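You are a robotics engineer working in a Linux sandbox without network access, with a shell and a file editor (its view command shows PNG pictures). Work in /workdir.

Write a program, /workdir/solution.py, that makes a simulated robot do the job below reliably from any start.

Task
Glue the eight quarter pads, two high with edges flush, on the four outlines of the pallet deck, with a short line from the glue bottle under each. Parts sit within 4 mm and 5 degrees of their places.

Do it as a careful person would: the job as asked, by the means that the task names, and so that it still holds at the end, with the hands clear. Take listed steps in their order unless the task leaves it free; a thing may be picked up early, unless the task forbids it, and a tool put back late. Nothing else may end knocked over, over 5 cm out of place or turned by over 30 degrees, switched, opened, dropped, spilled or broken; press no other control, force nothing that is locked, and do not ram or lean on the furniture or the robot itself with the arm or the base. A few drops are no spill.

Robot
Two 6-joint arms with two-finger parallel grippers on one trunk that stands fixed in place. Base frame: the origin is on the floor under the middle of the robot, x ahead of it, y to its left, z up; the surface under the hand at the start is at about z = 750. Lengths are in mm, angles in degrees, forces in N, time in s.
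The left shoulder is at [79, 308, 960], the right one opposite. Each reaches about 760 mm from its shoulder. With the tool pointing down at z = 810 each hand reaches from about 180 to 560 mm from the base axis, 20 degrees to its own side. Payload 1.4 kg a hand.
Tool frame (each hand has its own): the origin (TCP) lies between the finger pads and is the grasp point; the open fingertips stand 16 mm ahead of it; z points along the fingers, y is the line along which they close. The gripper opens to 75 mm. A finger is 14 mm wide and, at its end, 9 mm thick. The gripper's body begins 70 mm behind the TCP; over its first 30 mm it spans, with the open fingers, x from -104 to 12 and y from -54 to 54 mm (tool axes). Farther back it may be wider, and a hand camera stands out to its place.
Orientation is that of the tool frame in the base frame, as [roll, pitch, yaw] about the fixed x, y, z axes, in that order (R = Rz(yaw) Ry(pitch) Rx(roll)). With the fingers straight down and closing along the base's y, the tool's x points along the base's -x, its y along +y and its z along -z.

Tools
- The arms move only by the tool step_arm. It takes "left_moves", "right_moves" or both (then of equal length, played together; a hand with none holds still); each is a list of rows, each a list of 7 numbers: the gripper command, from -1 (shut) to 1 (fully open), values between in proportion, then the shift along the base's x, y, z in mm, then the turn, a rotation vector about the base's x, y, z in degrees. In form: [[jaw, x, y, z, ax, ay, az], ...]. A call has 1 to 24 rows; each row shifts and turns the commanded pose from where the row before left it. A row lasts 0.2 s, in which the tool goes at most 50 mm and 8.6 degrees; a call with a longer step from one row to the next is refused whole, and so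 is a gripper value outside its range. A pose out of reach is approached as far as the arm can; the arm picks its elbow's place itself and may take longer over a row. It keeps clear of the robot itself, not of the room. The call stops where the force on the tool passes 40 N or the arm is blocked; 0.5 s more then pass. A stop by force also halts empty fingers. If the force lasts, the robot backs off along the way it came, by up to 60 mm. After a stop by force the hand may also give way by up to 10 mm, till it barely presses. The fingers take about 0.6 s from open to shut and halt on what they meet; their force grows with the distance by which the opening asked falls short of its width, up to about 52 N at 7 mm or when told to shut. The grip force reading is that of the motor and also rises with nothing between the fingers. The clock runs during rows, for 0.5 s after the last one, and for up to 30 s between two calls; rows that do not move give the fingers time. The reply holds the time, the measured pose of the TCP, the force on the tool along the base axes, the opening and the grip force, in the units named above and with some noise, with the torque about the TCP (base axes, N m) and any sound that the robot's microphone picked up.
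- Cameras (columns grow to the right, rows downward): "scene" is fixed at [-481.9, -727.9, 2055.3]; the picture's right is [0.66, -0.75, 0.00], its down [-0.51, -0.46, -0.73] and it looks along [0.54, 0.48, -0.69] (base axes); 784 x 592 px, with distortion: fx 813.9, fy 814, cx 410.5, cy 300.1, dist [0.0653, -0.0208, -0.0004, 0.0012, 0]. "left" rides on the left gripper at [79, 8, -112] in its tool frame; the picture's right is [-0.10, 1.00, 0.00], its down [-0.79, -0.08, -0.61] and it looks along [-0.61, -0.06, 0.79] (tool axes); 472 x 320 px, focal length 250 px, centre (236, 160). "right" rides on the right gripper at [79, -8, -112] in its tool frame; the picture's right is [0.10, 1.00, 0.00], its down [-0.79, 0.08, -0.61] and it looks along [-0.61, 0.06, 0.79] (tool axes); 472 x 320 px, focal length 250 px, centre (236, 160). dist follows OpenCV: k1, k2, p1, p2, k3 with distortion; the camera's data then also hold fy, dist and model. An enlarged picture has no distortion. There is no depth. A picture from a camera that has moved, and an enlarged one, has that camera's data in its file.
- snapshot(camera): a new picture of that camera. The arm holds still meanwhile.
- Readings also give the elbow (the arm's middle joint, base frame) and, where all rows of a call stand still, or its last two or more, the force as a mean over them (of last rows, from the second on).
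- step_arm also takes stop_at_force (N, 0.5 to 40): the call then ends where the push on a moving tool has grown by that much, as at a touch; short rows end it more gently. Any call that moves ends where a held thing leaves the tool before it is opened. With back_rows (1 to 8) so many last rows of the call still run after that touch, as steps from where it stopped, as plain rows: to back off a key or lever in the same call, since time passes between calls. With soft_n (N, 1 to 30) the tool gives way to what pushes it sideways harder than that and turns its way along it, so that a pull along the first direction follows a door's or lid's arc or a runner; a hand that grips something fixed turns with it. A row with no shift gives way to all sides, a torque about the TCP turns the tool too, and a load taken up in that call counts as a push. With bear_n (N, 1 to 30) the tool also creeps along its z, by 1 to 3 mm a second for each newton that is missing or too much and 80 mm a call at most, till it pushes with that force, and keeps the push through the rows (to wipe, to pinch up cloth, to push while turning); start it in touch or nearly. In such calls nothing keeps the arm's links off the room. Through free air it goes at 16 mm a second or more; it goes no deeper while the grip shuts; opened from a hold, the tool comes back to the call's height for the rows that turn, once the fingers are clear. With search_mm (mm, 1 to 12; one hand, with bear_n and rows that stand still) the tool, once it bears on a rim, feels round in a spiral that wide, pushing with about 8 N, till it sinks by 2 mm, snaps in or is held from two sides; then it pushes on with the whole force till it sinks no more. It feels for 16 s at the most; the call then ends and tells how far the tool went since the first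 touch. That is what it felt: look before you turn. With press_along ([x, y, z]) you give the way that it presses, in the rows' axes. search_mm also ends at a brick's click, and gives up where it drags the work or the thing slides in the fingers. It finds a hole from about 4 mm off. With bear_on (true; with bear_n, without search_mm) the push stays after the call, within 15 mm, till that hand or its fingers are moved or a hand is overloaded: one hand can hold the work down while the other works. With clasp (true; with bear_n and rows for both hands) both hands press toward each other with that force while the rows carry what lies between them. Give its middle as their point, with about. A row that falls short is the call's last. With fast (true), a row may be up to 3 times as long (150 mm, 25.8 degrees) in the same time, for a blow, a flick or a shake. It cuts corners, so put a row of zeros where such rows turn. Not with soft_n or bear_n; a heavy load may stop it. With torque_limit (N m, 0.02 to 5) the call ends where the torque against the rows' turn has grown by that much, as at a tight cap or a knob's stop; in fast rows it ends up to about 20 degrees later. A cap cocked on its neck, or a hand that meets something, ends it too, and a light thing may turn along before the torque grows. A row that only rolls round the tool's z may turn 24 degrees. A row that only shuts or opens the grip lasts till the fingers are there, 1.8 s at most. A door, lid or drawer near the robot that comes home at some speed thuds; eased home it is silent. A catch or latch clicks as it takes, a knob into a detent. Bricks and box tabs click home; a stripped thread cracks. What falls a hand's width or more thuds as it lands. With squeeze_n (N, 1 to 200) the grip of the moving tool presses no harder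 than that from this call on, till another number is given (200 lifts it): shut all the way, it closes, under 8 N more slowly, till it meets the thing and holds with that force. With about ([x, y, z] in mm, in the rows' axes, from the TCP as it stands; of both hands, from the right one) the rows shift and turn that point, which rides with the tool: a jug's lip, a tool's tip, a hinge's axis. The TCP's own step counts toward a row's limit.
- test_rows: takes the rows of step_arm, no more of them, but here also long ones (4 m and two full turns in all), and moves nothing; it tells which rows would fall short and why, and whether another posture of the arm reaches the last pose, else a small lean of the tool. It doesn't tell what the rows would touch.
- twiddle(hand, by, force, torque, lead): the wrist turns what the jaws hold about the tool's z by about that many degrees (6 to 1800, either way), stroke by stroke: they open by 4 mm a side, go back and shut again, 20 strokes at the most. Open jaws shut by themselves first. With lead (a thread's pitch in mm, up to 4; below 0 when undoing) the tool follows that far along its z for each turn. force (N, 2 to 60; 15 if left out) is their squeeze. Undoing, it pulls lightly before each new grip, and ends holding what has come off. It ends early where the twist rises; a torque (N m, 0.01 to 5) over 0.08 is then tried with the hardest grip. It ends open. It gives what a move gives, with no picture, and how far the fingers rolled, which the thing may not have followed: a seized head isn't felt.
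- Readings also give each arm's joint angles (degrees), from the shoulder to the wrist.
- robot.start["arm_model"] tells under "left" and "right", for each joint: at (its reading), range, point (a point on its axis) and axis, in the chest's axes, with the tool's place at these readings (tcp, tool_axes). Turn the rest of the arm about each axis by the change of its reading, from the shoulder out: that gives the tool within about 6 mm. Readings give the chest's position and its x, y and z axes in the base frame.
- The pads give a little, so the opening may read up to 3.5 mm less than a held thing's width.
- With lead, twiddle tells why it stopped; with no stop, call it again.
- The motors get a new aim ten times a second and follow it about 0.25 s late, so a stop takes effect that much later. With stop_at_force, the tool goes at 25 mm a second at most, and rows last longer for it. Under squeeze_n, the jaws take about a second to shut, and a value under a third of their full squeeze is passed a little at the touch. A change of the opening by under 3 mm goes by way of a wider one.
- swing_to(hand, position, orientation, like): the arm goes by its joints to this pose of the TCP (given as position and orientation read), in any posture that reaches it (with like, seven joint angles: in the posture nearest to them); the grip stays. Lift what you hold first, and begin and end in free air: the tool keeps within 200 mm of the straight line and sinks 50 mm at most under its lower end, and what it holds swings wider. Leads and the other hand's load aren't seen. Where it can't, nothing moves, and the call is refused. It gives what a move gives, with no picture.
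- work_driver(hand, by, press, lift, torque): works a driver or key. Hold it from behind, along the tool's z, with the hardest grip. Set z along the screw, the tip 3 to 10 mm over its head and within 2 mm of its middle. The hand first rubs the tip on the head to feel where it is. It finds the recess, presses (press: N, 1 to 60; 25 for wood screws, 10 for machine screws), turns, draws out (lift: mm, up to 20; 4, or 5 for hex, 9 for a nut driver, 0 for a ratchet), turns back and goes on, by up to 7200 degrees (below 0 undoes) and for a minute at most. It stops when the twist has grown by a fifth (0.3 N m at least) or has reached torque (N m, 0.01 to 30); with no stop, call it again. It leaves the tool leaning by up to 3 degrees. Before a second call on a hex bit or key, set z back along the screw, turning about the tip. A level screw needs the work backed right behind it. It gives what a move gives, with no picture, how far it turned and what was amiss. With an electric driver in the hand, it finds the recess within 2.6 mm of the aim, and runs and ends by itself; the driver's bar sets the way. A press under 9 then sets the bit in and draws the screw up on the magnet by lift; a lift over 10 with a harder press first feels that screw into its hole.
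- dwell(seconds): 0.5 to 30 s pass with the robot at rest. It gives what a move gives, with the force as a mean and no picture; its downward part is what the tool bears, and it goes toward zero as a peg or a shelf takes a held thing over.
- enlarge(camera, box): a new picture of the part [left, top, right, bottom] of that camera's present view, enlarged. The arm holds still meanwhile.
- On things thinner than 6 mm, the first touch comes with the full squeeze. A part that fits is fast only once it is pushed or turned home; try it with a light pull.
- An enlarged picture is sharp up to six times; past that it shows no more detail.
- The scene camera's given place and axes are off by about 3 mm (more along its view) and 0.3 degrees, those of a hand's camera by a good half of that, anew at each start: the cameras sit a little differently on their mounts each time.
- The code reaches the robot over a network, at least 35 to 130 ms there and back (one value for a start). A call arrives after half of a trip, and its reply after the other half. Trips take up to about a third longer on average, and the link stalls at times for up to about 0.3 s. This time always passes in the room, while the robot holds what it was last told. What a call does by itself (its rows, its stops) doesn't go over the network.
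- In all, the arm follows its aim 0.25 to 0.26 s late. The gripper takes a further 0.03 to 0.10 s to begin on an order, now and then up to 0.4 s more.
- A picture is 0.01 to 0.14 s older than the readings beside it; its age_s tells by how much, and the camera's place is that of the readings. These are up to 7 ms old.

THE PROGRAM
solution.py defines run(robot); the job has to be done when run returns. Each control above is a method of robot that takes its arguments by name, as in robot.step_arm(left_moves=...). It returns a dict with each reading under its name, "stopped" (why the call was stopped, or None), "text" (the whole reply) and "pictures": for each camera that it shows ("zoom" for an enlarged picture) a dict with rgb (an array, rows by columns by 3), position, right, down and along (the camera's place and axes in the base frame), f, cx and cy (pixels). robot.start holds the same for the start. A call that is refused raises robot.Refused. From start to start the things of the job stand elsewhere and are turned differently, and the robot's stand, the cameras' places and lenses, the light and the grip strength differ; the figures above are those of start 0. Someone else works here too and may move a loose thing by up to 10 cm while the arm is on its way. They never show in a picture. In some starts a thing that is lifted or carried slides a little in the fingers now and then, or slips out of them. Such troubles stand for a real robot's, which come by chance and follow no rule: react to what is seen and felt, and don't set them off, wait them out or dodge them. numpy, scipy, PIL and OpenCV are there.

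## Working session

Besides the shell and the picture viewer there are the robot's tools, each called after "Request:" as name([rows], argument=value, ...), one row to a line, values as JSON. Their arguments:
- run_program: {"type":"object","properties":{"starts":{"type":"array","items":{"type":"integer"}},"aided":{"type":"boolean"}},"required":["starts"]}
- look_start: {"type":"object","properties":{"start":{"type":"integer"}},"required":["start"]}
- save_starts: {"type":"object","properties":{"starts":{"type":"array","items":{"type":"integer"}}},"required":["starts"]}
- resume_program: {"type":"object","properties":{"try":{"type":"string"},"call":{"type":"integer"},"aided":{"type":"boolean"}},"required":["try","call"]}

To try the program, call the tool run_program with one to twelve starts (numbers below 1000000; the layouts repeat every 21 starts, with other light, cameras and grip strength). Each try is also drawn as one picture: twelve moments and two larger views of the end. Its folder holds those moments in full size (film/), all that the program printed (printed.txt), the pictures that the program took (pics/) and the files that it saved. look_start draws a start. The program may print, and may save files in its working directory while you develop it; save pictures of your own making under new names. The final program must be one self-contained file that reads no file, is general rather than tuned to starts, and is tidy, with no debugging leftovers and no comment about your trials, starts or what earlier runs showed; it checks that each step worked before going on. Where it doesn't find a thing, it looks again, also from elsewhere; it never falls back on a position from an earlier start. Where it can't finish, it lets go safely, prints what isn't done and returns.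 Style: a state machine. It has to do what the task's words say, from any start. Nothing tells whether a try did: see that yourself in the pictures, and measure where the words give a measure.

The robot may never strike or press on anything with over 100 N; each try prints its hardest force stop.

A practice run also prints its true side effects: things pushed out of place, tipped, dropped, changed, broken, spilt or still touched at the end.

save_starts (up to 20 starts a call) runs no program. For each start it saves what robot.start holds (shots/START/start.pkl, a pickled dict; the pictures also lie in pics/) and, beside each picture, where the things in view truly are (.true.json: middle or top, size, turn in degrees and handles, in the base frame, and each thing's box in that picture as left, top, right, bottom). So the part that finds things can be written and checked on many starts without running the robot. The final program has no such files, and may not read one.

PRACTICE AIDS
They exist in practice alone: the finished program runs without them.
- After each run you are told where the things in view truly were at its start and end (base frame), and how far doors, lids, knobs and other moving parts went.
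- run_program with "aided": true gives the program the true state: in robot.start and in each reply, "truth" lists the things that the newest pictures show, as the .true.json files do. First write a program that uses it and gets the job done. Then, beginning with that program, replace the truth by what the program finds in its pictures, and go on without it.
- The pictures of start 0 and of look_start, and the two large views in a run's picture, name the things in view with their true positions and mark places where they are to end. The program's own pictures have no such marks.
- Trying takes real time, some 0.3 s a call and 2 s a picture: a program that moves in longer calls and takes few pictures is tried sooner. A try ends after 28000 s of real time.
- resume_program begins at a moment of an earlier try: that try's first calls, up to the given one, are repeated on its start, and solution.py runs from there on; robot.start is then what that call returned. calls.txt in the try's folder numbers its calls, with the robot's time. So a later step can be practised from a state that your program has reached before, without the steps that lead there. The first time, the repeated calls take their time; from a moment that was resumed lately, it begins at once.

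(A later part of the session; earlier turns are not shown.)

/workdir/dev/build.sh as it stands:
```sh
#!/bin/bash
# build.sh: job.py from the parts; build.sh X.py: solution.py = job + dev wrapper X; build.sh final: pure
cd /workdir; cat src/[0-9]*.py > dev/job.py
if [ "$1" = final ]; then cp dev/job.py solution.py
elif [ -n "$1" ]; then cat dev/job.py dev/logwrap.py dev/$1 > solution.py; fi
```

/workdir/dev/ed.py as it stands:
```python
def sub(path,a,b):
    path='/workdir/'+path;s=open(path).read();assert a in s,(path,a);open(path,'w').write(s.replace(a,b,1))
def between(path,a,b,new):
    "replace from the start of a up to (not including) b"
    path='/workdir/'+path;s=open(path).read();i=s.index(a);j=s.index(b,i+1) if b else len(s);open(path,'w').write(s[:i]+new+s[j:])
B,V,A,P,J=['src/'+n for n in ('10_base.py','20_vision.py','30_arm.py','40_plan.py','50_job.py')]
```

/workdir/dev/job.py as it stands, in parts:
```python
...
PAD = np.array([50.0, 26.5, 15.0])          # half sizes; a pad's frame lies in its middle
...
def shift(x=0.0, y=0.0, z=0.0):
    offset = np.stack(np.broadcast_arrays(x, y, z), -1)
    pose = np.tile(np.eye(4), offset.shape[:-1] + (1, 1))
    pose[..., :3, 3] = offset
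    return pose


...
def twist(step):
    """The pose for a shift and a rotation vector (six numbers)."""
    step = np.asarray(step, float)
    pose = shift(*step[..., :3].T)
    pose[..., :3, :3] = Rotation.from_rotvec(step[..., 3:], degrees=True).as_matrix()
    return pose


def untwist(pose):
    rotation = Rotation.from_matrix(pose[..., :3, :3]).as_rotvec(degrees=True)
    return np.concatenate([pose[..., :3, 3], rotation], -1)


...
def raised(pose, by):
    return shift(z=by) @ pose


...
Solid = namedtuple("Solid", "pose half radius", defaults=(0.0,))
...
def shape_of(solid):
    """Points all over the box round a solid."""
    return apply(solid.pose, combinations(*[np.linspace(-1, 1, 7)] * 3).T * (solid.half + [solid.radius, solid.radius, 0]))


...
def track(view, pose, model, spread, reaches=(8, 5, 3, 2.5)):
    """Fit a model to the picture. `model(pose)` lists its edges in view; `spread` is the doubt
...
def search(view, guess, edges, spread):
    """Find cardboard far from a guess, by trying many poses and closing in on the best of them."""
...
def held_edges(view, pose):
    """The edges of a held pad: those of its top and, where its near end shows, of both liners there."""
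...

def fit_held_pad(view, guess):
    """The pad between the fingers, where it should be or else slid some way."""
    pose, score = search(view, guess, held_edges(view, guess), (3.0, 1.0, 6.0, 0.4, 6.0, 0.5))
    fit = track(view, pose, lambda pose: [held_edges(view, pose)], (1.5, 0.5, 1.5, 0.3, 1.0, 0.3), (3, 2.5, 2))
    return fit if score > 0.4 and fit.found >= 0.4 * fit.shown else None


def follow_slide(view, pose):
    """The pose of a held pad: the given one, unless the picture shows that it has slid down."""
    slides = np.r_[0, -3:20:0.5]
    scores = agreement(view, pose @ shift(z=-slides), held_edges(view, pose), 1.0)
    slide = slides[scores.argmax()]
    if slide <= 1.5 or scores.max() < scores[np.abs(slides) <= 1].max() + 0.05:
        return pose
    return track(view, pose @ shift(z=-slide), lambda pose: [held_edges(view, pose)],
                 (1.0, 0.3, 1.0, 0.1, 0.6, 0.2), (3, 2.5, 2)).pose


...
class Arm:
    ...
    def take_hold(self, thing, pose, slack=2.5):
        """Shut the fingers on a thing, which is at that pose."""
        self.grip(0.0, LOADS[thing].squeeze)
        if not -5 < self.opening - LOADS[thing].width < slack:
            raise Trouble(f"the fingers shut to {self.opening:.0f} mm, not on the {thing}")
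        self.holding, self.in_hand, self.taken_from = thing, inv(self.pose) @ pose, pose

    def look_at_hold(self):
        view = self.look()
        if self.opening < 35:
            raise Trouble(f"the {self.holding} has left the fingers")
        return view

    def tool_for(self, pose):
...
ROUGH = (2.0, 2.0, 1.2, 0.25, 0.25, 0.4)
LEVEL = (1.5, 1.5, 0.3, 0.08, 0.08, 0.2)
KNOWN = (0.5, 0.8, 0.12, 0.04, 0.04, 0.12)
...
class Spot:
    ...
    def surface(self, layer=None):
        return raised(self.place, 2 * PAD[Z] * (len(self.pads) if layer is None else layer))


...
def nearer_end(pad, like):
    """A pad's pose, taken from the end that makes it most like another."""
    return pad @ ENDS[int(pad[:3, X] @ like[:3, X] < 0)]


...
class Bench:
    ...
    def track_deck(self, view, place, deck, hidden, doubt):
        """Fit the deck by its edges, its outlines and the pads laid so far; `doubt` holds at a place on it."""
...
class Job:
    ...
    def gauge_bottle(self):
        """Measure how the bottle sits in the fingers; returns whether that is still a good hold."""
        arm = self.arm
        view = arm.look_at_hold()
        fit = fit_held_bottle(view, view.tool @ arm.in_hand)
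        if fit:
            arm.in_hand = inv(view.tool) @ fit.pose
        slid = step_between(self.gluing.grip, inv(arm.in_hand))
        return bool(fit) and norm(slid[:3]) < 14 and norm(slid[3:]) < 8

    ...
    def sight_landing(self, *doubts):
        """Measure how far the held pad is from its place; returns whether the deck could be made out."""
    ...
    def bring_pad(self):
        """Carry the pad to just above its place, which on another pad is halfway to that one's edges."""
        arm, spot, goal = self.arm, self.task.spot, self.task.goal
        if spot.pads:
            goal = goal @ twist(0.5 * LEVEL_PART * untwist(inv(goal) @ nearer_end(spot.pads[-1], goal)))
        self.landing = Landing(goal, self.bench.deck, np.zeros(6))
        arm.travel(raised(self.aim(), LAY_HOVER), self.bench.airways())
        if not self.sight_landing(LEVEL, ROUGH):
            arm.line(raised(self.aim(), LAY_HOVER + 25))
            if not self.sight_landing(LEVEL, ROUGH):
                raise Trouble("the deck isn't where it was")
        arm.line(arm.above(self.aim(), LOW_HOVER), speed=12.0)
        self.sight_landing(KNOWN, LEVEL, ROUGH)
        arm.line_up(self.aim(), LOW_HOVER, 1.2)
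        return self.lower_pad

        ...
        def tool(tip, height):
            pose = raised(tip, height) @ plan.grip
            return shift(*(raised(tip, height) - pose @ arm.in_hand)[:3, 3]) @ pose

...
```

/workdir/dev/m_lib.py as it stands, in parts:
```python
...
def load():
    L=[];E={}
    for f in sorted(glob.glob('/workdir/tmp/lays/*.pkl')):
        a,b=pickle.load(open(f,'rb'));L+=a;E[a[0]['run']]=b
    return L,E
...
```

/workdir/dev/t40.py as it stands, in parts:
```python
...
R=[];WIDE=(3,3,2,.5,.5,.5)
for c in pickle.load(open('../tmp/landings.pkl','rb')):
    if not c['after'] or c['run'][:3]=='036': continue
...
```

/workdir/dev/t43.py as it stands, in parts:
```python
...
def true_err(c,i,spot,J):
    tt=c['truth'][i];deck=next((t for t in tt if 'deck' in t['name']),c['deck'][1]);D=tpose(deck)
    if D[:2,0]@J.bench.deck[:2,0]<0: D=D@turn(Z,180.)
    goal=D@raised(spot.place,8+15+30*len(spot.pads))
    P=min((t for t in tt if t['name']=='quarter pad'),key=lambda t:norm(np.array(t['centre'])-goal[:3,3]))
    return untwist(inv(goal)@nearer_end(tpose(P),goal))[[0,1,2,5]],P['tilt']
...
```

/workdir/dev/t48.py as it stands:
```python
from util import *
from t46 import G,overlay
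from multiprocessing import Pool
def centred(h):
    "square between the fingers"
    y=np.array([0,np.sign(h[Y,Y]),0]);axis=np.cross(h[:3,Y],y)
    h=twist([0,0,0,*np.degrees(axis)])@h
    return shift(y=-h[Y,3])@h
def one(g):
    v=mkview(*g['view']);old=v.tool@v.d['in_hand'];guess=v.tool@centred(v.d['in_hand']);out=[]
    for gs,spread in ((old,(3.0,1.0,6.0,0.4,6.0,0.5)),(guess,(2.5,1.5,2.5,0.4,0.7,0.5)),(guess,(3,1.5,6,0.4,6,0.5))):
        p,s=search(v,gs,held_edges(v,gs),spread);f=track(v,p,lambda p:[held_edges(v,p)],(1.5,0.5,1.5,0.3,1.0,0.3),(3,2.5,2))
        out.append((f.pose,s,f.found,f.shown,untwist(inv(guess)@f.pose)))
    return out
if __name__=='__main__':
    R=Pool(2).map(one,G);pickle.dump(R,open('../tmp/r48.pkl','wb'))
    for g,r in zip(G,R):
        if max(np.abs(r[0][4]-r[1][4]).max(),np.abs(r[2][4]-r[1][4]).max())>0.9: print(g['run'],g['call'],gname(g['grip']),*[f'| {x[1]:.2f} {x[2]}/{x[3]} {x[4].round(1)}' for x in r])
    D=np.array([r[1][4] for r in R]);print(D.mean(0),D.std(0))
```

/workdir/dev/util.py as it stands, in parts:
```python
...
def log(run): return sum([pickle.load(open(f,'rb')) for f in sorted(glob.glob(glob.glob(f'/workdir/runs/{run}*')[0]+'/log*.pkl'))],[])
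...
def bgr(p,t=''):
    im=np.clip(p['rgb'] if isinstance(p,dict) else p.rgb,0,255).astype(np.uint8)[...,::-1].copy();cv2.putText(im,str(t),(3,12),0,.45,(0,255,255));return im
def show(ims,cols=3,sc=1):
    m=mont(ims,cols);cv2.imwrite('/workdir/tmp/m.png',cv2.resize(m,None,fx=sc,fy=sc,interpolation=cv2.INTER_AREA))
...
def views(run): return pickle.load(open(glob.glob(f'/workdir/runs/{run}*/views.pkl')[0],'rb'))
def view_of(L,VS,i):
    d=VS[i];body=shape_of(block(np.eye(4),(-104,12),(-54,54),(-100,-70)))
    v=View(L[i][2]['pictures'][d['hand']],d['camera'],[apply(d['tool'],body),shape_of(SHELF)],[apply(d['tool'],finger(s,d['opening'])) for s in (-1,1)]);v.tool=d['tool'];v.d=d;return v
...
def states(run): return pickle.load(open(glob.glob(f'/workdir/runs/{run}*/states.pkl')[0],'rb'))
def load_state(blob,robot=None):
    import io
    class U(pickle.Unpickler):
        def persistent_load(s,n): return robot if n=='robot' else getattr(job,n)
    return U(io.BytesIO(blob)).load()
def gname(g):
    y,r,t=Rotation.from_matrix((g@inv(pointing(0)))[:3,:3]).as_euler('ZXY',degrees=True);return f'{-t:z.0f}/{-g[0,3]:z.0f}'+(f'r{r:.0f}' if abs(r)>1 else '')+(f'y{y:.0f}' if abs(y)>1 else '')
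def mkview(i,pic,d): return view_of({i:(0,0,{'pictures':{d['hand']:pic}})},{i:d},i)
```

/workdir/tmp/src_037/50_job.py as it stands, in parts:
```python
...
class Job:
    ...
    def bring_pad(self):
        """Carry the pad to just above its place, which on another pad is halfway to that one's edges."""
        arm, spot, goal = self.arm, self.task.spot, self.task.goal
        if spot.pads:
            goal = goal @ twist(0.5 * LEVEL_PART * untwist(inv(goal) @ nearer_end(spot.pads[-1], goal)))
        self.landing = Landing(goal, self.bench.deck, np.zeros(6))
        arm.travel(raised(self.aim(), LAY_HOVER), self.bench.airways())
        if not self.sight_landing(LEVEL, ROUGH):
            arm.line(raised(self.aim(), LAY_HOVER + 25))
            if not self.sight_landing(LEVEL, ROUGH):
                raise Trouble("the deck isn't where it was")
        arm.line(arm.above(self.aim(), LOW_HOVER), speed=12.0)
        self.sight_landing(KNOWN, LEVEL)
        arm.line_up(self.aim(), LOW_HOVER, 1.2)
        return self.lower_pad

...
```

```bash
cd /workdir/dev; cat > /tmp/e.py <<'E'
from ed import *
between(V,'def fit_held_pad','def follow_slide','''def fit_held_pad(view, guess):
    """The pad between the fingers: where it should be, unless the picture clearly shows that it has slid."""
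    def fit_within(spread):
        pose, score = search(view, guess, held_edges(view, guess), spread)
        return track(view, pose, lambda pose: [held_edges(view, pose)], (1.5, 0.5, 1.5, 0.3, 1.0, 0.3), (3, 2.5, 2)), score

    (fit, score), (slid, slid_score) = fit_within((2.5, 1.5, 2.5, 0.4, 0.7, 0.5)), fit_within((3.0, 1.5, 6.0, 0.4, 6.0, 0.5))
    if slid_score > score + 0.06 and slid.found >= fit.found:
        fit, score = slid, slid_score
    return fit if score > 0.5 and fit.found >= 0.4 * fit.shown else None


''')
sub(A,'''        self.holding, self.in_hand, self.taken_from = thing, inv(self.pose) @ pose, pose
''','''        self.holding, self.in_hand, self.taken_from = thing, inv(self.pose) @ pose, pose

    def centre_hold(self):
        """Take the held pad to lie midway between the fingers, and square to them."""
        across = self.in_hand[:3, Y]
        square = twist([0, 0, 0, *np.degrees(np.cross(across, [0, np.sign(across[Y]), 0]))]) @ self.in_hand
        self.in_hand = shift(y=-square[Y, 3]) @ square
''')
sub(J,'''        view = arm.look_at_hold()
        fit = fit_held_pad(''','''        arm.centre_hold()
        view = arm.look_at_hold()
        fit = fit_held_pad(''')
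E
PYTHONPATH=. python /tmp/e.py; ./build.sh; cat > t49.py <<'E'
"landing estimators against the truth"
from util import *
from t43 import true_err
from t48 import centred
from multiprocessing import Pool
WIDE=(3,3,2.2,.4,.4,.5)
VAR=[((LEVEL,ROUGH),(KNOWN,LEVEL),0),((LEVEL,ROUGH),(KNOWN,LEVEL,ROUGH),0),((ROUGH,),(KNOWN,LEVEL),0),((WIDE,),(KNOWN,LEVEL),0),((ROUGH,),(LEVEL,),0),((ROUGH,),(KNOWN,LEVEL),1),((ROUGH,),(KNOWN,),0)]
def one(c):
    J=load_state(c['job']);E=load_state(c['end']);b=J.bench;spot=J.task.spot
    g=mkview(*c['gauge']);f=fit_held_pad(g,g.tool@centred(g.d['in_hand']));ih=inv(g.tool)@f.pose
    V=[mkview(*x) for x in c['views']];res=[];cache={}
    def fit(n,deck,d):
        key=(n,deck.tobytes(),d)
        if key not in cache: cache[key]=b.track_deck(V[n],spot.place,deck,[shape_of(Solid(V[n].tool@ih,PAD+1))],d)
        return cache[key]
    for first,later,contact in VAR:
        deck=b.deck
        for n,v in enumerate(V):
            fits=[fit(n,deck,d) for d in (later if n else first)]
            f=fits[np.argmax([f.found*(1-.03*k)-2*k for k,f in enumerate(fits)])]
            if f.found>=.45*f.shown-5: deck=f.pose
        if contact:
            z=untwist(inv(deck@E.landing.goal)@v.tool@ih)[2]
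            f2=fit(n,raised(deck,0.6*(z-0.5*(1+len(spot.pads)))),(2,2,.2,.1,.1,.2))
            if f2.found>=.9*f.found: deck=f2.pose;f=f2
        e=untwist(inv(spot.surface())@nearer_end(inv(deck)@v.tool@ih,spot.place));res.append(np.r_[e[:2],e[2]-15,f.found/max(f.shown,1)])
    t=np.mean([true_err(c,i,spot,J)[0] for i in (c['views'][-1][0],c['after'][0][0])],0) if 'truth' in c and b.deck[2,2]>.9999 else np.full(4,np.nan)
    return (c['run'],c['call'],b.spots.index(spot),len(spot.pads),gname(J.task.grip),np.sign(E.landing.goal[0,0]),t,np.array(res))
if __name__=='__main__':
    C=pickle.load(open('../tmp/landings41.pkl','rb'))+[c for c in pickle.load(open('../tmp/landings.pkl','rb')) if (c['run'][4:],c['call']) in (('start71',112),('start71',372),('start63',493),('start60',417),('start61',419),('start76',313))]
    R=Pool(2).map(one,C,1);pickle.dump(R,open('../tmp/r49.pkl','wb'))
    for lo,hi in ((-30,22),(25,40)):
        r=[x for x in R if lo<float(x[4].split('/')[0])<hi and np.isfinite(x[6][0])]
        for k in range(len(VAR)):
            d=np.array([(x[6][:2]-x[7][k,:2])*x[5] for x in r]);z=np.array([x[7][k,2]-.5*x[3] for x in r])
            print(lo,len(r),k,d.mean(0),d.std(0),'max',np.sort(norm(d,axis=1))[-3:],'z',z.mean().round(2),z.std().round(2),np.mean([x[7][k,3] for x in r]).round(3))
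    for x in R:
        if not norm(x[6][:2]-x[7][:,:2],axis=1).max()<1.8 and (x[0][:3]!='041' or np.isfinite(x[6][0])): print(*x[:6],x[6][:2],*x[7].round(1))
E
export OMP_NUM_THREADS=1 OPENBLAS_NUM_THREADS=1; time python t49.py
```

```text
-30 68 0 [-0.11  0.11] [0.47 0.44] max [1.25 1.34 1.36] z 0.54 2.86 0.907
-30 68 1 [-0.11  0.13] [0.49 0.51] max [1.34 1.36 2.04] z 0.56 2.96 0.919
-30 68 2 [-0.15  0.12] [0.46 0.46] max [1.3  1.31 1.35] z 0.43 2.84 0.915
-30 68 3 [-0.17  0.13] [0.46 0.51] max [1.32 1.32 1.44] z 0.36 2.85 0.924
-30 68 4 [-0.14  0.09] [0.45 0.45] max [1.24 1.29 1.38] z 0.42 2.87 0.919
-30 68 5 [-0.1   0.12] [0.48 0.5 ] max [1.29 1.56 1.57] z 0.66 2.7 0.908
-30 68 6 [-0.15  0.12] [0.47 0.46] max [1.3  1.31 1.35] z 0.43 2.84 0.911
25 24 0 [-0.1  -0.02] [0.61 0.48] max [1.27 1.39 1.45] z 0.68 1.46 0.88
25 24 1 [-0.13  0.04] [0.64 0.46] max [1.24 1.39 1.78] z 0.64 1.52 0.891
25 24 2 [-0.23 -0.02] [0.81 0.55] max [1.98 2.19 2.42] z 0.62 1.53 0.884
25 24 3 [-0.25  0.01] [0.85 0.56] max [2.17 2.3  2.4 ] z 0.55 1.56 0.892
25 24 4 [-0.19 -0.01] [0.84 0.5 ] max [1.95 1.96 2.17] z 0.64 1.53 0.898
25 24 5 [-0.24  0.01] [0.93 0.69] max [1.98 2.42 3.04] z 0.63 1.36 0.887
25 24 6 [-0.15  0.02] [0.7  0.58] max [1.5  1.67 2.19] z 0.57 1.54 0.873
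041_start42 456 1 1 35/0 1.0 [-2.   0.5] [-0.6  0.4  0.5  0.9] [-0.3 -0.1  0.2  0.8] [ 0.1 -0.2 -0.1  0.8] [ 0.2 -0.1 -0.3  0.8] [-0.1 -0.1 -0.   0.8] [-0.9  0.5  0.5  0.9] [ 0.1 -0.2 -0.1  0.8]
041_start50 246 2 0 0/0 1.0 [1. 0.] [1.4 0.3 0.1 0.6] [ 0.3 -1.9  5.6  0.6] [1.4 0.3 0.1 0.6] [ 1.4  0.4 -0.1  0.6] [1.4 0.2 0.1 0.6] [1.3 0.1 0.3 0.6] [ 1.4  0.3 -0.1  0.5]
041_start50 389 1 1 35/0 -1.0 [1.  1.5] [1.1 0.3 0.  0.7] [1.1 0.3 0.  0.7] [-0.3  0.  -0.6  0.9] [ 0.4  0.1 -0.8  0.8] [ 0.6  0.2 -0.6  0.8] [-0.3  0.  -0.6  0.9] [-0.   0.2 -0.5  0.8]
041_start61 336 1 1 35/0 -1.0 [0. 1.] [-0.   0.2 -0.2  0.9] [-0.6  0.6 -0.7  0.9] [-2.1 -0.2 -0.8  0.9] [-2.2 -0.1 -0.9  0.9] [-1.9 -0.1 -0.7  0.9] [-2.1 -0.2 -0.8  0.9] [-0.7 -0.3 -0.9  0.8]
041_start63 523 1 1 35/0 1.0 [ 0.  -0.5] [ 1.1 -1.4  0.4  0.6] [ 1.1 -1.4  0.4  0.6] [ 1.1 -1.4  0.4  0.6] [ 1.8 -1.7 -0.1  0.7] [ 1.6 -1.6  0.3  0.7] [ 0.8 -1.   0.8  0.6] [ 1.1 -1.4  0.4  0.6]
041_start73 190 2 0 35/0 -1.0 [-1.  1.] [-1.2  1.3  2.9  1. ] [-1.2  1.3  2.9  1. ] [-1.1  1.4  2.9  1. ] [-1.   1.4  2.9  1. ] [-0.9  1.3  3.1  1. ] [-2.8  3.5  1.5  0.9] [-1.1  1.4  2.9  1. ]
041_start76 333 1 1 28/0 -1.0 [0. 2.] [-1.1  1.5  1.4  0.9] [-1.1  1.5  1.4  0.9] [-1.   1.5  1.4  0.9] [-1.   1.5  1.4  0.9] [-1.4  1.6  1.5  0.9] [-1.8  1.2  1.2  0.8] [0.5 1.5 1.4 0.9]
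031_start60 417 1 1 28/0 -1.0 [nan nan] [-1.1  0.6  0.7  0.6] [-2.1 -1.3 -1.5  0.8] [-1.6  0.8  0.3  0.6] [-1.4  0.8  0.1  0.6] [-1.2  0.6  0.1  0.6] [-0.7  0.7  0.7  0.6] [-1.6  0.8  0.3  0.6]
031_start61 419 1 1 35/0 -1.0 [nan nan] [ 2.5 -1.   1.2  0.8] [ 1.5 -1.1  0.9  0.9] [ 1.6 -1.4  1.   0.9] [ 1.7 -1.3  1.1  0.9] [ 1.6 -1.3  1.1  0.9] [ 1.9 -1.3  1.1  0.9] [ 1.6 -1.4  1.   0.9]
031_start63 493 1 1 35/0 1.0 [nan nan] [ 3.8 -2.8 -1.1  0.8] [ 4.1 -3.3 -1.5  0.8] [ 3.8 -2.8 -1.1  0.8] [ 3.9 -2.7 -1.2  0.8] [ 3.3 -3.2 -1.4  0.8] [ 3.8 -2.8 -1.1  0.8] [ 1.8 -2.5 -0.8  0.8]
037_start71 112 0 0 35/0 1.0 [nan nan] [ 2.  -2.5  7.2  0.8] [ 2.  -2.5  7.2  0.8] [ 2.  -2.5  7.2  0.8] [ 2.  -2.5  7.1  0.8] [ 1.9 -2.4  7.2  0.8] [ 2.  -2.5  7.2  0.8] [ 2.  -2.5  7.2  0.8]
037_start71 372 0 1 35/24 1.0 [nan nan] [ 2.4 -3.   0.6  0.9] [ 2.4 -3.   0.6  0.9] [ 2.4 -3.   0.6  0.9] [ 2.4 -3.   0.6  0.9] [ 2.4 -3.   0.6  0.9] [ 2.3 -3.   0.8  0.8] [ 2.4 -3.   0.7  0.9]
037_start76 313 1 1 28/0 -1.0 [nan nan] [-1.4 -0.  -0.1  0.6] [-1.4 -0.  -0.1  0.6] [-2.   0.7 -1.3  0.5] [-2.2  0.9 -1.5  0.5] [-2.2  0.8 -1.4  0.5] [-1.9  0.2  0.1  0.6] [-1.3  0.7 -1.4  0.5]
real	3m56.945s
user	7m33.111s
sys	0m3.048s
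```

```bash
cd /workdir/dev; cat > /tmp/e.py <<'E'
from ed import *
for _ in range(3): sub(J,'self.sight_landing(KNOWN, LEVEL, ROUGH)','self.sight_landing(KNOWN, LEVEL)')
E
PYTHONPATH=. python /tmp/e.py; python - <<'E'
from util import *
R=pickle.load(open('../tmp/r49.pkl','rb'))
for x in R:
    if abs(x[7][0,2]-.5*x[3]-.3)>1.6: print(*x[:6],x[6],x[7][0])
E
grep -n "trouble" -B6 -A6 ../runs/041_start73/trace.txt | cut -c1-160
```

```text
041_start49 82 0 0 0/0 1.0 [-1.1   0.73  0.    0.  ] [-0.39  0.23  4.74  0.89]
041_start49 136 3 0 0/0 1.0 [ 0.39  1.4   1.   -0.  ] [-0.02  0.67 20.66  0.95]
041_start49 326 2 0 0/-20 1.0 [nan nan nan nan] [-2.18 -0.33  2.11  0.88]
041_start49 426 2 1 0/0 1.0 [nan nan nan nan] [-0.23  0.59  4.53  0.86]
041_start50 117 0 0 28/24 1.0 [-3. -2.  3. -1.] [-2.29 -1.93  5.98  0.98]
041_start50 363 0 1 35/24 1.0 [-2.  -1.5  2.  -1. ] [-2.37 -1.77  3.27  0.84]
041_start60 473 2 1 0/12 1.0 [-0.5 -1.5  1.  -0. ] [-0.43 -1.23 -1.08  0.95]
041_start61 368 2 1 0/0 1.0 [-1.   0.5  1.  -0. ] [-1.01 -0.5  -0.82  0.94]
041_start63 116 0 0 0/0 -1.0 [-1.  -0.5  0.   0. ] [-0.87 -0.35  5.03  1.  ]
041_start63 221 3 0 10/0 -1.0 [1. 0. 0. 0.] [ 1.04 -0.15  2.98  0.89]
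041_start66 119 0 0 35/24 1.0 [-2.  -1.5  1.   0. ] [-1.8  -0.88  2.2   0.93]
041_start66 273 3 0 10/0 -1.0 [-1.  0.  0. -0.] [-1.3   0.8   6.11  0.83]
041_start66 514 2 1 20/0 1.0 [-2.  -0.5  1.   0. ] [-1.95 -0.38 -1.57  0.85]
041_start71 146 1 0 -10/0 1.0 [ 0.  0.  1. -0.] [0.06 0.19 1.94 1.  ]
041_start72 270 3 1 0/0 1.0 [-1.03 -0.02  1.   -0.  ] [-1.01 -0.66 -0.86  0.68]
041_start73 115 0 0 -10/0 -1.0 [-0.5  1.   1.   0. ] [-0.22  0.89  2.16  1.  ]
041_start73 190 2 0 35/0 -1.0 [-1.  1.  0. -0.] [-1.15  1.31  2.88  0.96]
041_start75 369 2 1 0/0 1.0 [ 0.  -1.5  0.   0. ] [-0.3  -1.1   3.9   0.86]
041_start75 399 3 1 10/0 -1.0 [ 0.  -0.5  1.   0. ] [ 0.1   0.07 -0.97  0.92]
031_start63 493 1 1 35/0 1.0 [nan nan nan nan] [ 3.76 -2.75 -1.08  0.77]
037_start71 112 0 0 35/0 1.0 [nan nan nan nan] [ 1.99 -2.5   7.18  0.81]
76- 405.9 #238   sight [ 0.2 -1.2 -0.   0.3 -0.3 -0. ] 84 88 err [ 0.34 -0.38 -0.18  0.38 -0.26  0.15]
77- 405.9 #238 == fix_pad right
78- 419.2 #243 laid 3 [-0.34  0.38 15.    0.    0.    0.15]
79- 419.2 #243 == check_pad right
80- 419.2 #244   sight [ 0.5 -1.2 -0.2  0.2 -0.  -0. ] 195 207 err 
81- 419.2 #244 == pick left [651. 326.] t36 b-0 r-15 y0 -> [362. 372.] 83
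82: 436.2 #253 !! trouble the fingers don't get down
83- 436.2 #253 == recover left
84- 440.7 #256 == pull left [674. 122.] 0.0 [-20.  35.   0.] 30.0 -22
85- 459.0 #261   close [-0.91 -2.21 -1.35 -0.01 -0.    0.45] 44 47
86- 472.9 #269 pulled [662. 141. 768.  -0.  -0.  36.] True
87- 472.9 #269 == pick left [662. 141.] t36 b-0 r-15 y0 -> [362. 372.] 80
88- 484.5 #277 == set_down left
89: 493.4 #282 !! trouble the left arm was stopped: stopped in row 1 (left hand): the force on the tool passed its limit at 40 N (the readings are from after th
90- 493.4 #282 == recover left
91- 497.9 #285 == survey left
92- 532.9 #299 pads [(471, 375, 5), (652, 327, 9), (486, -169, 5), (370, 373, 2)] bottle [648.56 -14.83]
93- 532.9 #299 == pull left [652. 327.] 0.0 [-75.  27.   0.] 70.0 -17
94- 549.9 #303   close [ 0.75 -2.11 -0.24 -0.16 -0.16 -0.03] 71 71
95- 563.0 #309 pulled [604. 347. 767.  -0.  -0.  79.] True
```

```bash
cd /workdir/dev; grep SLID ../runs/041*/trace.txt | cut -c9-120; cat t28.py; python - <<'E'
from util import *
L=log('041_start73');VS=views('041_start73')
for i in list(range(246,256))+list(range(271,286)):
    n,k,r=L[i]
    if 'left_position' in r: print(i,n,len(k.get('left_moves',[])),r['left_position'],r['left_orientation'],r['left_force'],r['left_gripper_width'],r.get('stopped') and 'STOP',re.findall(r'(?:sound|heard)[^\n]*',r['text']))
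    elif n=='snapshot':
        T=sorted([t for t in r['truth'] if t['name']=='quarter pad'],key=lambda t:norm(np.array(t['centre'])-VS[i]['tool'][:3,3]))[:1]
        print(i,n,[(t['centre'],t['yaw'],t['tilt']) for t in T],VS[i]['in_hand'] is not None and untwist(VS[i]['tool']@VS[i]['in_hand']))
show([bgr(view_of(L,VS,i),i) for i in VS if 244<i<290],4)
E
```

```text
041_start49/trace.txt: 164.8 #84   SLID [-0.16  0.08 -4.68 -0.   -0.05  0.02]
041_start49/trace.txt: 254.7 #139   SLID [  0.16   0.12 -20.65  -0.     0.35   0.02]
041_start49/trace.txt: 742.0 #428   SLID [-0.2   0.01 -3.95 -0.   -0.1   0.02]
041_start63/trace.txt: 261.1 #119   SLID [-0.04 -0.04 -5.67 -0.    0.3   0.04]
041_start63/trace.txt: 428.8 #224   SLID [ 0.37 -0.07 -3.09  0.    0.02 -0.01]
041_start66/trace.txt: 293.9 #152   SLID [ 0.94  0.08 -0.08  0.   -1.02 -0.01]
041_start66/trace.txt: 491.0 #275   SLID [ 0.31 -0.07 -3.54  0.   -0.13  0.05]
041_start66/trace.txt: 504.9 #289   SLID [-0.14  0.13 -3.77 -0.    0.09 -0.04]
041_start73/trace.txt: 349.4 #192   SLID [ 0.01 -0.02 -2.42  0.    0.25 -0.11]
041_start75/trace.txt: 728.1 #372   SLID [-0.03  0.03 -4.13  0.   -0.03 -0.04]
from util import *
run=sys.argv[1];L=log(run);S=states(run);k0=int(sys.argv[2])
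J=load_state(S[k0][1]);A=J.arm;b=J.bench;h=A.hand
print('deck',untwist(b.deck),'gap',shelf_gap(b.deck,b.spots[2]))
ims=[]
for i in range(int(sys.argv[3]),int(sys.argv[4])):
    n,k,r=L[i]
    if 'time_s' in r:
        A.reply=r;p=A.pose
        print(i,n,len(k.get(h+'_moves',[])),'pose',untwist(inv(b.deck)@p@inv(pointing(0))).round(1),'F',r[h+'_force'],'M',r[h+'_moment'],'cl',[round(float(A.chain.clearance(A.q,53,[s])),1) for s in [SHELF]+b.stacks()])
        F=np.array(r[h+'_force']);M=np.array(r[h+'_moment'])*1000
        if norm(F)>9:
            Ft=p[:3,:3].T@F;Mt=p[:3,:3].T@M;print('   tool F',Ft,'closest pt',np.cross(Ft,Mt)/norm(Ft)**2)
    else: ims.append(bgr(r['pictures'][h],i))
show(ims,3)
246 step_arm 17 [652.9, 314.7, 839.0] [-160.4, 33.9, -92.4] [-8.3, 1.2, -0.2] 74.9 None []
247 snapshot [([656.0, 320.0, 765.0], -102.0, 0)] False
248 step_arm 5 [651.6, 326.0, 811.6] [-161.8, 34.4, -92.8] [-2.4, -0.2, 0.9] 74.9 None []
249 step_arm 3 [652.7, 320.1, 809.3] [-162.2, 34.3, -93.3] [-1.9, 0.9, 0.7] 74.9 None []
250 step_arm 3 [652.1, 323.8, 807.1] [-162.1, 34.3, -92.7] [5.6, -0.7, -1.1] 74.9 None []
251 step_arm 3 [652.3, 323.7, 810.8] [-161.6, 34.3, -92.5] [4.0, -0.4, -1.7] 74.9 None []
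252 snapshot [([656.0, 320.0, 765.0], -102.0, 0)] False
253 step_arm 6 [656.1, 324.5, 789.7] [-160.7, 34.2, -92.3] [0.2, -0.5, 2.0] 74.9 None []
254 dwell 0 [656.0, 324.6, 789.5] [-160.8, 34.2, -92.3] [0.6, -0.6, 1.6] 74.9 None []
255 step_arm 2 [656.0, 324.6, 789.4] [-160.8, 34.2, -92.3] [1.4, -0.7, 1.2] 74.9 None []
271 snapshot [([664.0, 134.0, 765.0], -144.0, 0)] False
272 step_arm 5 [665.4, 136.8, 817.5] [-160.4, 35.0, -134.1] [-2.8, -0.4, 1.2] 75.0 None []
273 step_arm 3 [663.2, 133.8, 814.1] [-161.1, 35.0, -135.0] [-4.1, 1.2, 1.5] 75.0 None []
274 snapshot [([664.0, 134.0, 765.0], -144.0, 0)] False
275 step_arm 7 [662.0, 133.1, 782.3] [-161.4, 34.6, -134.9] [-1.7, 1.8, 1.9] 75.0 None []
276 step_arm 2 [662.8, 132.6, 779.5] [-161.1, 35.1, -134.6] [0.4, 0.2, 1.4] 56.6 None []
277 step_arm 6 [662.2, 136.8, 832.4] [-161.4, 35.0, -134.6] [-1.1, 0.4, -2.1] 56.6 None []
278 step_arm 16 [363.9, 367.2, 834.0] [-161.5, 34.1, -79.7] [4.0, -0.7, -0.9] 53.3 None []
279 snapshot [([372.0, 366.0, 811.0], -90.0, 26)] [364.15 371.52 822.33  -0.39  -0.03  91.07]
280 step_arm 6 [364.5, 367.6, 788.2] [-161.6, 35.8, -80.9] [-0.7, -0.3, 6.3] 51.8 None []
281 step_arm 6 [364.6, 368.8, 786.9] [-161.3, 35.6, -80.3] [-4.8, -4.1, 19.5] 51.8 None []
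282 step_arm 2 [361.4, 368.1, 778.0] [-162.3, 35.3, -80.3] [-0.6, 0.2, 2.3] 74.6 STOP []
283 dwell 0 [361.5, 368.0, 778.0] [-162.3, 35.3, -80.3] [-0.2, -0.6, 1.9] 74.7 None []
284 step_arm 2 [361.5, 368.0, 778.0] [-162.3, 35.3, -80.3] [0.0, -1.2, 1.2] 74.7 None []
285 step_arm 10 [358.9, 369.0, 836.1] [-162.6, 35.0, -80.3] [-0.5, -0.1, -2.3] 74.7 None []
```

View /workdir/tmp/m.png

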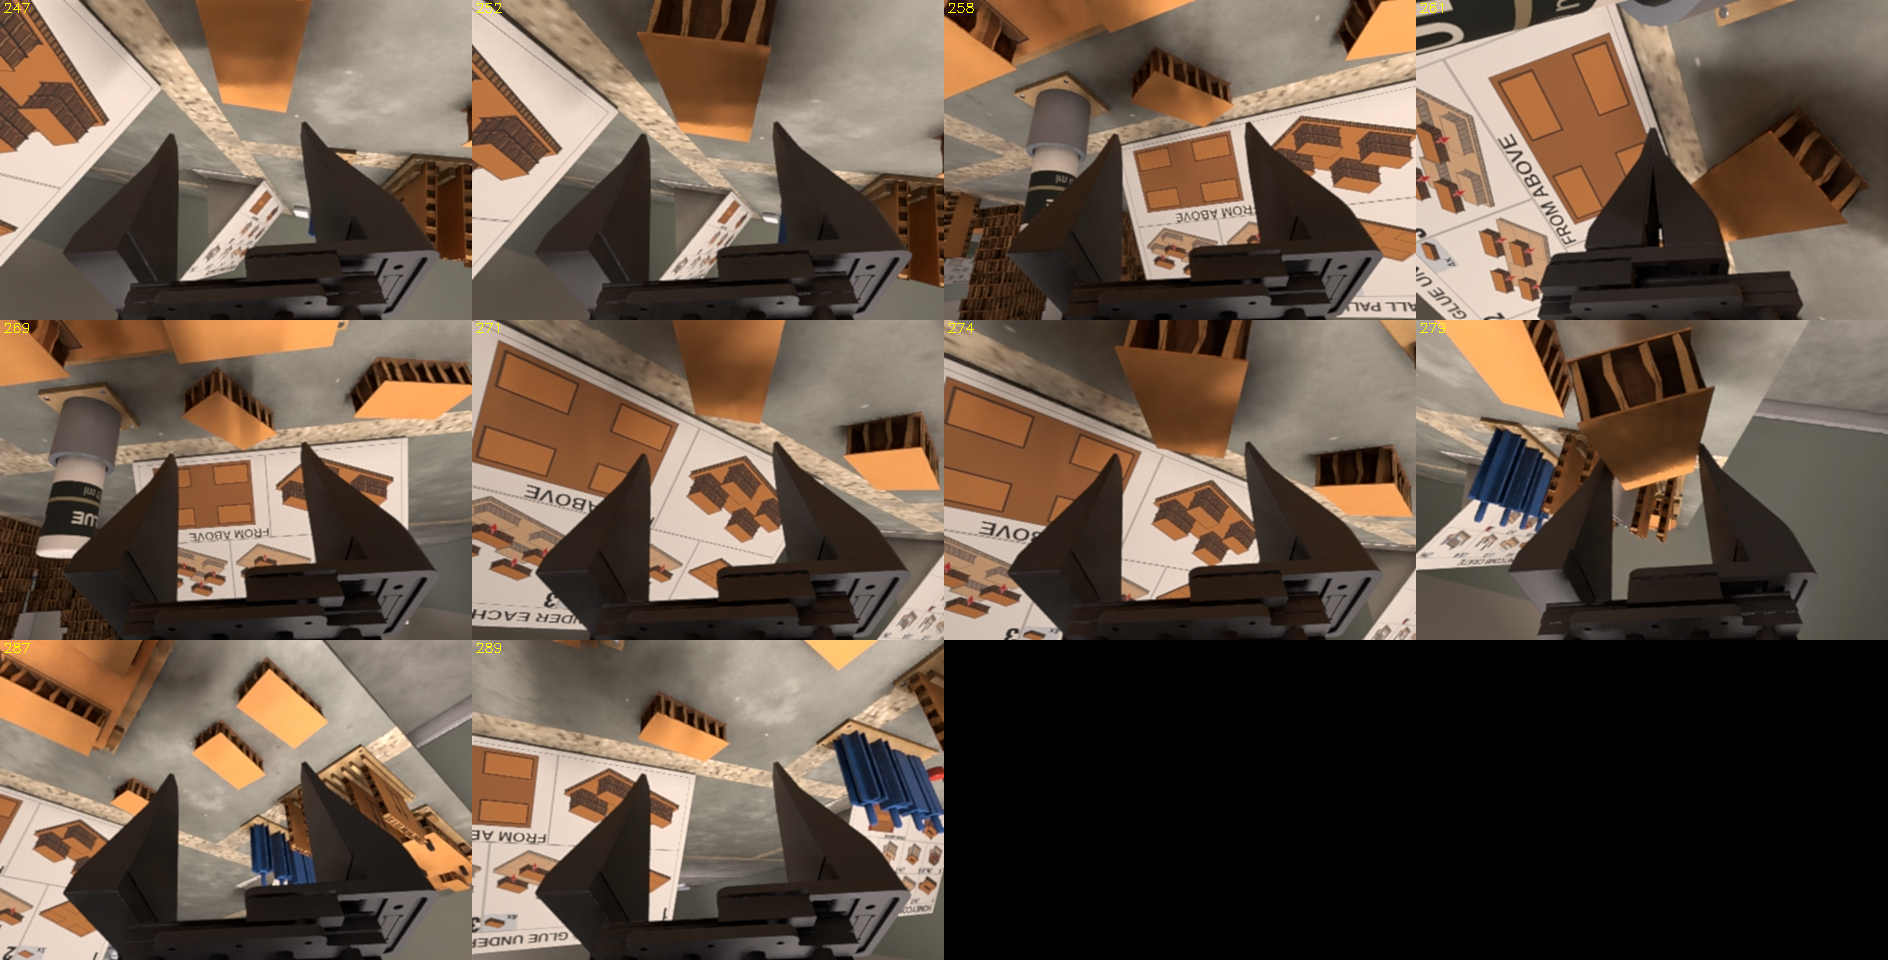

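```bash
cd /workdir/dev; cat > t50.py <<'E'
from util import *
run=sys.argv[1];L=log(run);VS=views(run);S=states(run);ims=[]
for i in range(int(sys.argv[2]),int(sys.argv[3])):
    n,k,r=L[i];h=next((h for h in ('left','right') if h+'_moves' in k),None) or sys.argv[4]
    if 'left_position' in r: print(i,S.get(i-1,[''])[0],n,len(k.get(h+'_moves',[])),r['time_s'],r[h+'_position'],r[h+'_force'],r[h+'_gripper_width'],r[h+'_grip_force'],r.get('stopped') or '',[l for l in r['text'].split('\n') if 'sound' in l])
    elif n=='snapshot':
        T=sorted([t for t in r.get('truth',[]) if t['name']=='quarter pad'],key=lambda t:norm(np.array(t['centre'])-VS[i]['tool'][:3,3]))[:1]
        print(i,n,[(t['centre'],t['yaw'],t['tilt']) for t in T],VS[i]['in_hand'] is not None and untwist(VS[i]['tool']@VS[i]['in_hand']));ims.append(bgr(view_of(L,VS,i),i))
show(ims,4)
E
python t50.py 041_start63 115 136 left | cut -c1-170;  python t50.py 041_start49 134 152 left | cut -c1-170
```

```text
115  step_arm 6 254.4 [518.4, 412.2, 825.7] [2.8, -0.1, -2.6] 52.3 30.6  []
116 snapshot [([516.0, 411.0, 822.0], 123.0, 0)] [512.37 419.45 821.36  -0.32   0.33 -55.92]
117 bring_pad step_arm 24 260.3 [523.6, 197.3, 835.2] [5.0, -0.1, 0.0] 52.3 27.5  []
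118  step_arm 1 261.1 [523.5, 197.3, 835.1] [5.8, -0.8, 0.0] 52.3 27.3  []
119 snapshot [([527.0, 206.0, 828.0], -90.0, 1)] [526.19 212.89 832.59  -0.48   0.23  91.14]
120  step_arm 6 263.2 [529.7, 203.2, 806.3] [0.7, -0.3, 2.0] 52.3 26.9  []
121 snapshot [([533.0, 209.0, 800.0], -90.0, 2)] [532.02 216.27 799.07  -1.16  -1.25  90.78]
122  step_arm 2 264.5 [527.5, 202.9, 806.5] [-2.3, 0.6, -0.6] 52.3 27.3  []
123 lower_pad step_arm 2 265.5 [526.6, 202.1, 803.3] [-2.7, 0.5, -0.1] 52.3 27.6  []
124  step_arm 2 266.5 [524.5, 202.0, 798.1] [-6.7, 1.3, 1.5] 52.3 27.1  []
125  step_arm 2 267.5 [525.6, 203.2, 798.3] [0.8, 0.6, 0.1] 52.3 27.3  []
126 snapshot [([529.0, 209.0, 791.0], -90.0, 0)] [528.32 216.18 791.17  -0.1   -0.31  90.85]
127  step_arm 2 268.8 [525.5, 202.7, 798.3] [-0.2, -0.3, 0.8] 52.3 27.0  []
128  step_arm 3 270.0 [523.9, 203.6, 794.5] [-5.0, -0.3, 1.9] 52.3 27.2  []
129 snapshot [([527.0, 210.0, 788.0], -90.0, 0)] [526.59 216.81 787.36   0.38   0.14  90.87]
130 fix_pad dwell 0 272.9 [524.0, 203.6, 794.5] [-4.0, 1.0, 2.1] 52.3 26.9  []
131  step_arm 2 273.9 [524.1, 203.9, 794.0] [-2.9, -0.4, 3.7] 52.3 27.2  []
132  dwell 0 280.5 [524.2, 204.0, 794.0] [-2.7, -0.4, 4.5] 52.3 27.3  []
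133  step_arm 2 281.6 [523.0, 204.1, 790.7] [-2.5, 0.3, 2.2] 68.1 0.1  []
134  step_arm 6 283.4 [522.7, 205.4, 844.0] [-1.2, -1.0, -1.6] 68.1 0.1  []
135 snapshot [([527.0, 210.0, 788.0], -90.0, 0)] False
134  step_arm 2 244.6 [97.5, 562.2, 774.0] [1.0, -0.1, 1.3] 52.2 26.3  []
135  step_arm 6 247.0 [102.3, 564.5, 833.7] [-1.4, 0.5, -2.3] 52.2 31.0  []
136 snapshot [([106.0, 557.0, 820.0], -39.0, 0)] [ 98.63 560.2  825.87  -0.2   -0.51 140.66]
137 bring_pad step_arm 24 253.1 [333.5, 282.9, 862.4] [-1.4, 0.8, -0.2] 52.2 30.2  []
138  step_arm 5 254.7 [329.5, 236.3, 840.2] [0.6, 0.8, 0.6] 52.2 31.3  []
139 snapshot [([332.0, 239.0, 811.0], 135.0, 1)] [327.23 242.16 831.53  -0.5    0.25 -44.66]
140  step_arm 5 256.6 [334.7, 235.2, 826.1] [1.1, 0.1, 0.9] 52.2 31.3  []
141 snapshot [([338.0, 237.0, 797.0], 135.0, 2)] [333.81 240.54 796.57   0.44  -2.   -44.66]
142  step_arm 2 258.1 [336.1, 235.0, 825.8] [1.4, 1.0, -0.1] 52.2 31.2  []
143 lower_pad step_arm 2 259.2 [334.1, 235.3, 823.3] [0.0, 0.1, -0.2] 52.2 30.3  []
144  step_arm 2 260.2 [333.5, 235.6, 822.1] [-0.7, 0.9, -0.2] 52.2 30.8  []
145 snapshot [([337.0, 238.0, 793.0], 135.0, 1)] [332.85 241.3  792.59   0.49  -1.48 -44.68]
146  step_arm 3 261.9 [331.5, 236.8, 817.5] [-3.4, 0.9, 2.5] 52.2 30.3  []
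147 snapshot [([335.0, 239.0, 789.0], 135.0, 0)] [330.35 242.61 788.02   0.31  -0.32 -44.51]
148 fix_pad dwell 0 264.9 [331.6, 236.8, 817.5] [-2.8, 0.7, 2.1] 52.2 30.8  []
149  step_arm 2 265.9 [331.5, 236.1, 817.1] [-1.8, 1.1, 3.4] 52.2 30.3  []
150  dwell 0 272.6 [331.6, 236.1, 817.1] [-1.6, 0.9, 3.9] 52.2 30.6  []
151  step_arm 2 274.0 [331.7, 236.4, 817.6] [-0.3, -0.4, -0.3] 67.6 0.2  []
```

```bash
cd /workdir/runs; grep -H "  hand" 02[6-9]*/trace.txt 03[0167]*/trace.txt 041*/trace.txt | python -c "
import sys,re,numpy as np
last={}
for l in sys.stdin:
    m=re.search(r'^(\S+)/.*?#(\d+)\s+hand (None|\[.*?\]) ([\d.]+)',l)
    if not m or float(m[4])>48: continue
    if m[3]=='None': print(m[1],m[2],'None',m[4]);continue
    v=np.array(m[3][1:-1].split(),float)
    if abs(v[2])>6 or np.abs(v[3:]).max()>4: print(m[1],m[2],v.round(1),m[4])
"; grep -H SLID 02[6-9]*/trace.txt 03[0167]*/trace.txt | awk '{print $1,$3,$5,$6,$7,$8}' | cut -c1-70 | column -c 200; grep -H "left the tool\|left the fingers" */trace.txt | cut -c1-200
```

```text
027_start40 316 [ 1.6  0.1 -3.  -0.2  6.5  0.3] 40.8
027_start40 324 [ 1.2  0.1 -3.  -0.2  5.1  0.3] 40.8
028_start44 282 [-1.2 -0.5 -3.5 -0.1  4.8  0.1] 40.7
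028_start44 287 [-1.3 -0.5 -3.3 -0.1  5.2  0.1] 40.7
028_start46 67 [ 6.2 -0.4  7.9 -0.4 -0.4  0.1] 40.5
028_start46 73 [ 6.5 -0.3  6.9  0.  -1.  -0.2] 40.5
028_start46 77 [ 6.6 -0.3  6.7  0.1 -1.1 -0.2] 40.5
028_start47 69 [ 1.9 -0.6  0.5 -0.3  5.2  0.5] 40.7
028_start47 89 [ 2.2 -0.4 -2.3  0.1  4.4  0.1] 40.9
028_start47 95 [ 2.2 -0.5 -1.8  0.1  5.7  0.2] 40.9
028_start47 99 [ 2.2 -0.5 -1.7  0.1  5.9  0.1] 40.9
028_start47 377 [ 1.1 -0.4 -1.6 -0.   4.   0.1] 40.7
028_start47 385 [ 1.  -0.4 -1.4  0.   4.4  0.1] 40.7
028_start48 93 [ 7.9  0.   6.7 -0.2  1.4 -0.2] 40.8
028_start48 98 [ 8.   0.1  6.2 -0.1  1.  -0.2] 40.8
028_start50 413 [37.4 -0.7 14.2 -0.3  1.8  0.6] 40.7
028_start50 417 [25.6 -0.8  8.8 -0.1  4.8  0.4] 40.7
028_start50 426 [38.5 -0.8 11.7 -0.3  4.9  0.6] 40.7
028_start50 438 [35.3  0.1  7.2 -0.2 -1.   0.8] 40.1
028_start50 442 [35.3  0.   6.5 -0.6 -1.9  1.4] 40.1
028_start50 451 [35.2  0.   6.4 -0.6 -2.3  1.5] 40.1
028_start54 277 [ 6.7 -0.9 -3.  -0.2  6.7  0.2] 40.9
028_start54 283 [ 6.7 -1.  -3.5 -0.3 10.6  0.3] 40.9
028_start54 289 [ 7.1 -0.9 -3.8 -0.3 11.3  0.3] 40.9
028_start54 524 [ 9.1 -0.9 -4.1  0.2  6.8  0.4] 40.7
028_start54 530 [ 9.4 -0.9 -5.   0.1 14.4  0.5] 40.7
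028_start54 536 [ 9.  -0.9 -5.1  0.2 17.3  0.4] 40.6
028_start54 542 [ 9.4 -0.9 -6.6  0.1 23.9  0.5] 40.6
028_start54 548 [ 9.5 -0.9 -6.8  0.1 24.2  0.5] 40.6
028_start54 552 [ 9.6 -0.9 -6.9  0.1 24.3  0.5] 40.6
028_start54 561 [ 9.5 -0.9 -6.8  0.1 24.2  0.5] 40.6
028_start54 567 [ 9.2 -0.9 -7.4  0.1 28.9  0.5] 40.6
028_start54 573 [ 9.3 -0.9 -7.6  0.1 29.8  0.4] 40.6
028_start54 579 [ 9.3 -0.9 -8.5 -0.  34.4  0.7] 40.6
028_start54 585 [ 9.2 -0.9 -8.4  0.  34.4  0.6] 40.6
028_start54 589 [ 9.2 -0.9 -8.4  0.  34.5  0.6] 40.6
028_start54 598 [ 9.2 -0.8 -9.  -0.  37.8  0.6] 40.6
028_start54 604 [ 9.  -0.9 -9.6 -0.  42.   0.6] 40.6
028_start54 610 [  8.9  -0.8 -10.    0.   43.7   0.3] 40.6
028_start54 616 [  8.4  -0.8 -10.6   0.   48.1   0.1] 40.6
028_start54 622 [  8.4  -0.8 -10.6   0.   48.2   0.1] 40.6
028_start54 626 [  8.4  -0.8 -10.7   0.   48.3   0.1] 40.6
028_start54 635 [  7.9  -0.7 -11.    0.1  51.7  -0.2] 40.6
028_start54 641 [ 12.6  -0.7 -17.    0.   57.9  -0. ] 40.6
028_start54 647 None 40.6
028_start54 653 None 40.6
028_start54 659 [  6.6  -0.9 -12.1   0.   61.6  -0.1] 40.6
028_start54 674 [  7.1  -0.8 -12.5   0.   60.9  -0.1] 40.6
028_start54 688 [-1.2 -1.2 -4.8  0.1 63.   0.8] 40.6
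028_start54 704 [-7.  -1.1  0.6  0.1 62.5  1. ] 40.6
028_start54 716 [-12.1  -0.6   5.5   0.1  61.3   1.4] 40.6
028_start54 730 [-16.4  -0.2   9.5   0.2  60.6   1.7] 40.6
028_start54 745 None 40.6
028_start54 762 None 40.6
028_start54 775 [-21.4  -0.7  14.4   0.2  59.9   1.4] 40.6
028_start54 790 [-26.2  -0.6  19.    0.2  59.1   1.2] 40.6
031_start58 63 [28.3 -0.5 21.9 -0.6  1.9  0.7] 40.3
031_start58 67 [28.3 -0.5 21.6 -0.6  1.7  0.7] 40.3
031_start58 71 [28.4 -0.6 21.8 -0.6  2.2  0.6] 40.3
037_start65 96 [ 2.4 -0.2 -0.4 -0.4  4.4  0. ] 40.6
037_start71 489 [35.4 -0.7 24.   0.6  1.8 -0.5] 40.2
037_start71 493 [35.4 -0.7 23.3  0.6  1.1 -0.5] 40.2
037_start71 500 [37.4 -0.2 24.7  0.2  1.5 -0.1] 40.1
037_start76 79 [ 9.8  0.2  6.2  0.4 -0.1 -0.2] 40.6
037_start76 88 [11.5  0.2  7.7  0.2  0.2  0.1] 40.6
037_start76 95 [11.6  0.3  7.9  0.3  1.2 -0.1] 40.6
037_start76 98 [11.6  0.2  8.1  0.3  1.6 -0.1] 40.6
041_start42 98 [ 3.4 -0.2 -1.7 -0.3  6.4 -0.5] 41.0
041_start42 105 [ 3.2 -0.5 -1.6 -0.2  6.9 -0.6] 41.0
041_start42 110 [ 3.2 -0.4 -1.6 -0.2  7.  -0.6] 41.0
041_start49 55 [ 2.4  0.2 -3.2  0.2 -4.6  0.1] 40.9
041_start49 64 [ 2.4  0.3 -3.5  0.2 -4.8  0.1] 40.9
041_start49 67 [ 2.6  0.2 -3.8  0.4 -5.1  0. ] 40.9
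041_start63 465 [32.8  0.4 12.8 -0.4  1.5 -0. ] 40.2
041_start63 469 [32.8  0.3 12.3 -0.5  0.5  0. ] 40.2
041_start63 473 [32.8  0.3 12.2 -0.5  0.6  0. ] 40.2
041_start76 254 [28.9 -0.5 18.5  0.5  2.  -0.5] 40.7
041_start76 258 [28.9 -0.5 18.1  0.6  1.5 -0.6] 40.7
041_start76 262 [29.  -0.5 18.2  0.5  1.7 -0.6] 40.7
021_start31/trace.txt: 398.3 #244 !! trouble the right arm was stopped: stopped in row 11 (right hand): the held thing left the tool; the commanded pose is now the measured one
021_start31/trace.txt: 620.0 #374 !! trouble the right arm was stopped: stopped in row 11 (right hand): the held thing left the tool; the commanded pose is now the measured one
028_start45/trace.txt: 703.9 #344 !! trouble the right arm was stopped: stopped in row 24 (right hand): the held thing left the tool; the commanded pose is now the measured one
028_start46/trace.txt: 306.2 #157 !! trouble the left arm was stopped: stopped in row 8 (left hand): the held thing left the tool; the commanded pose is now the measured onebash: column: command not found
```

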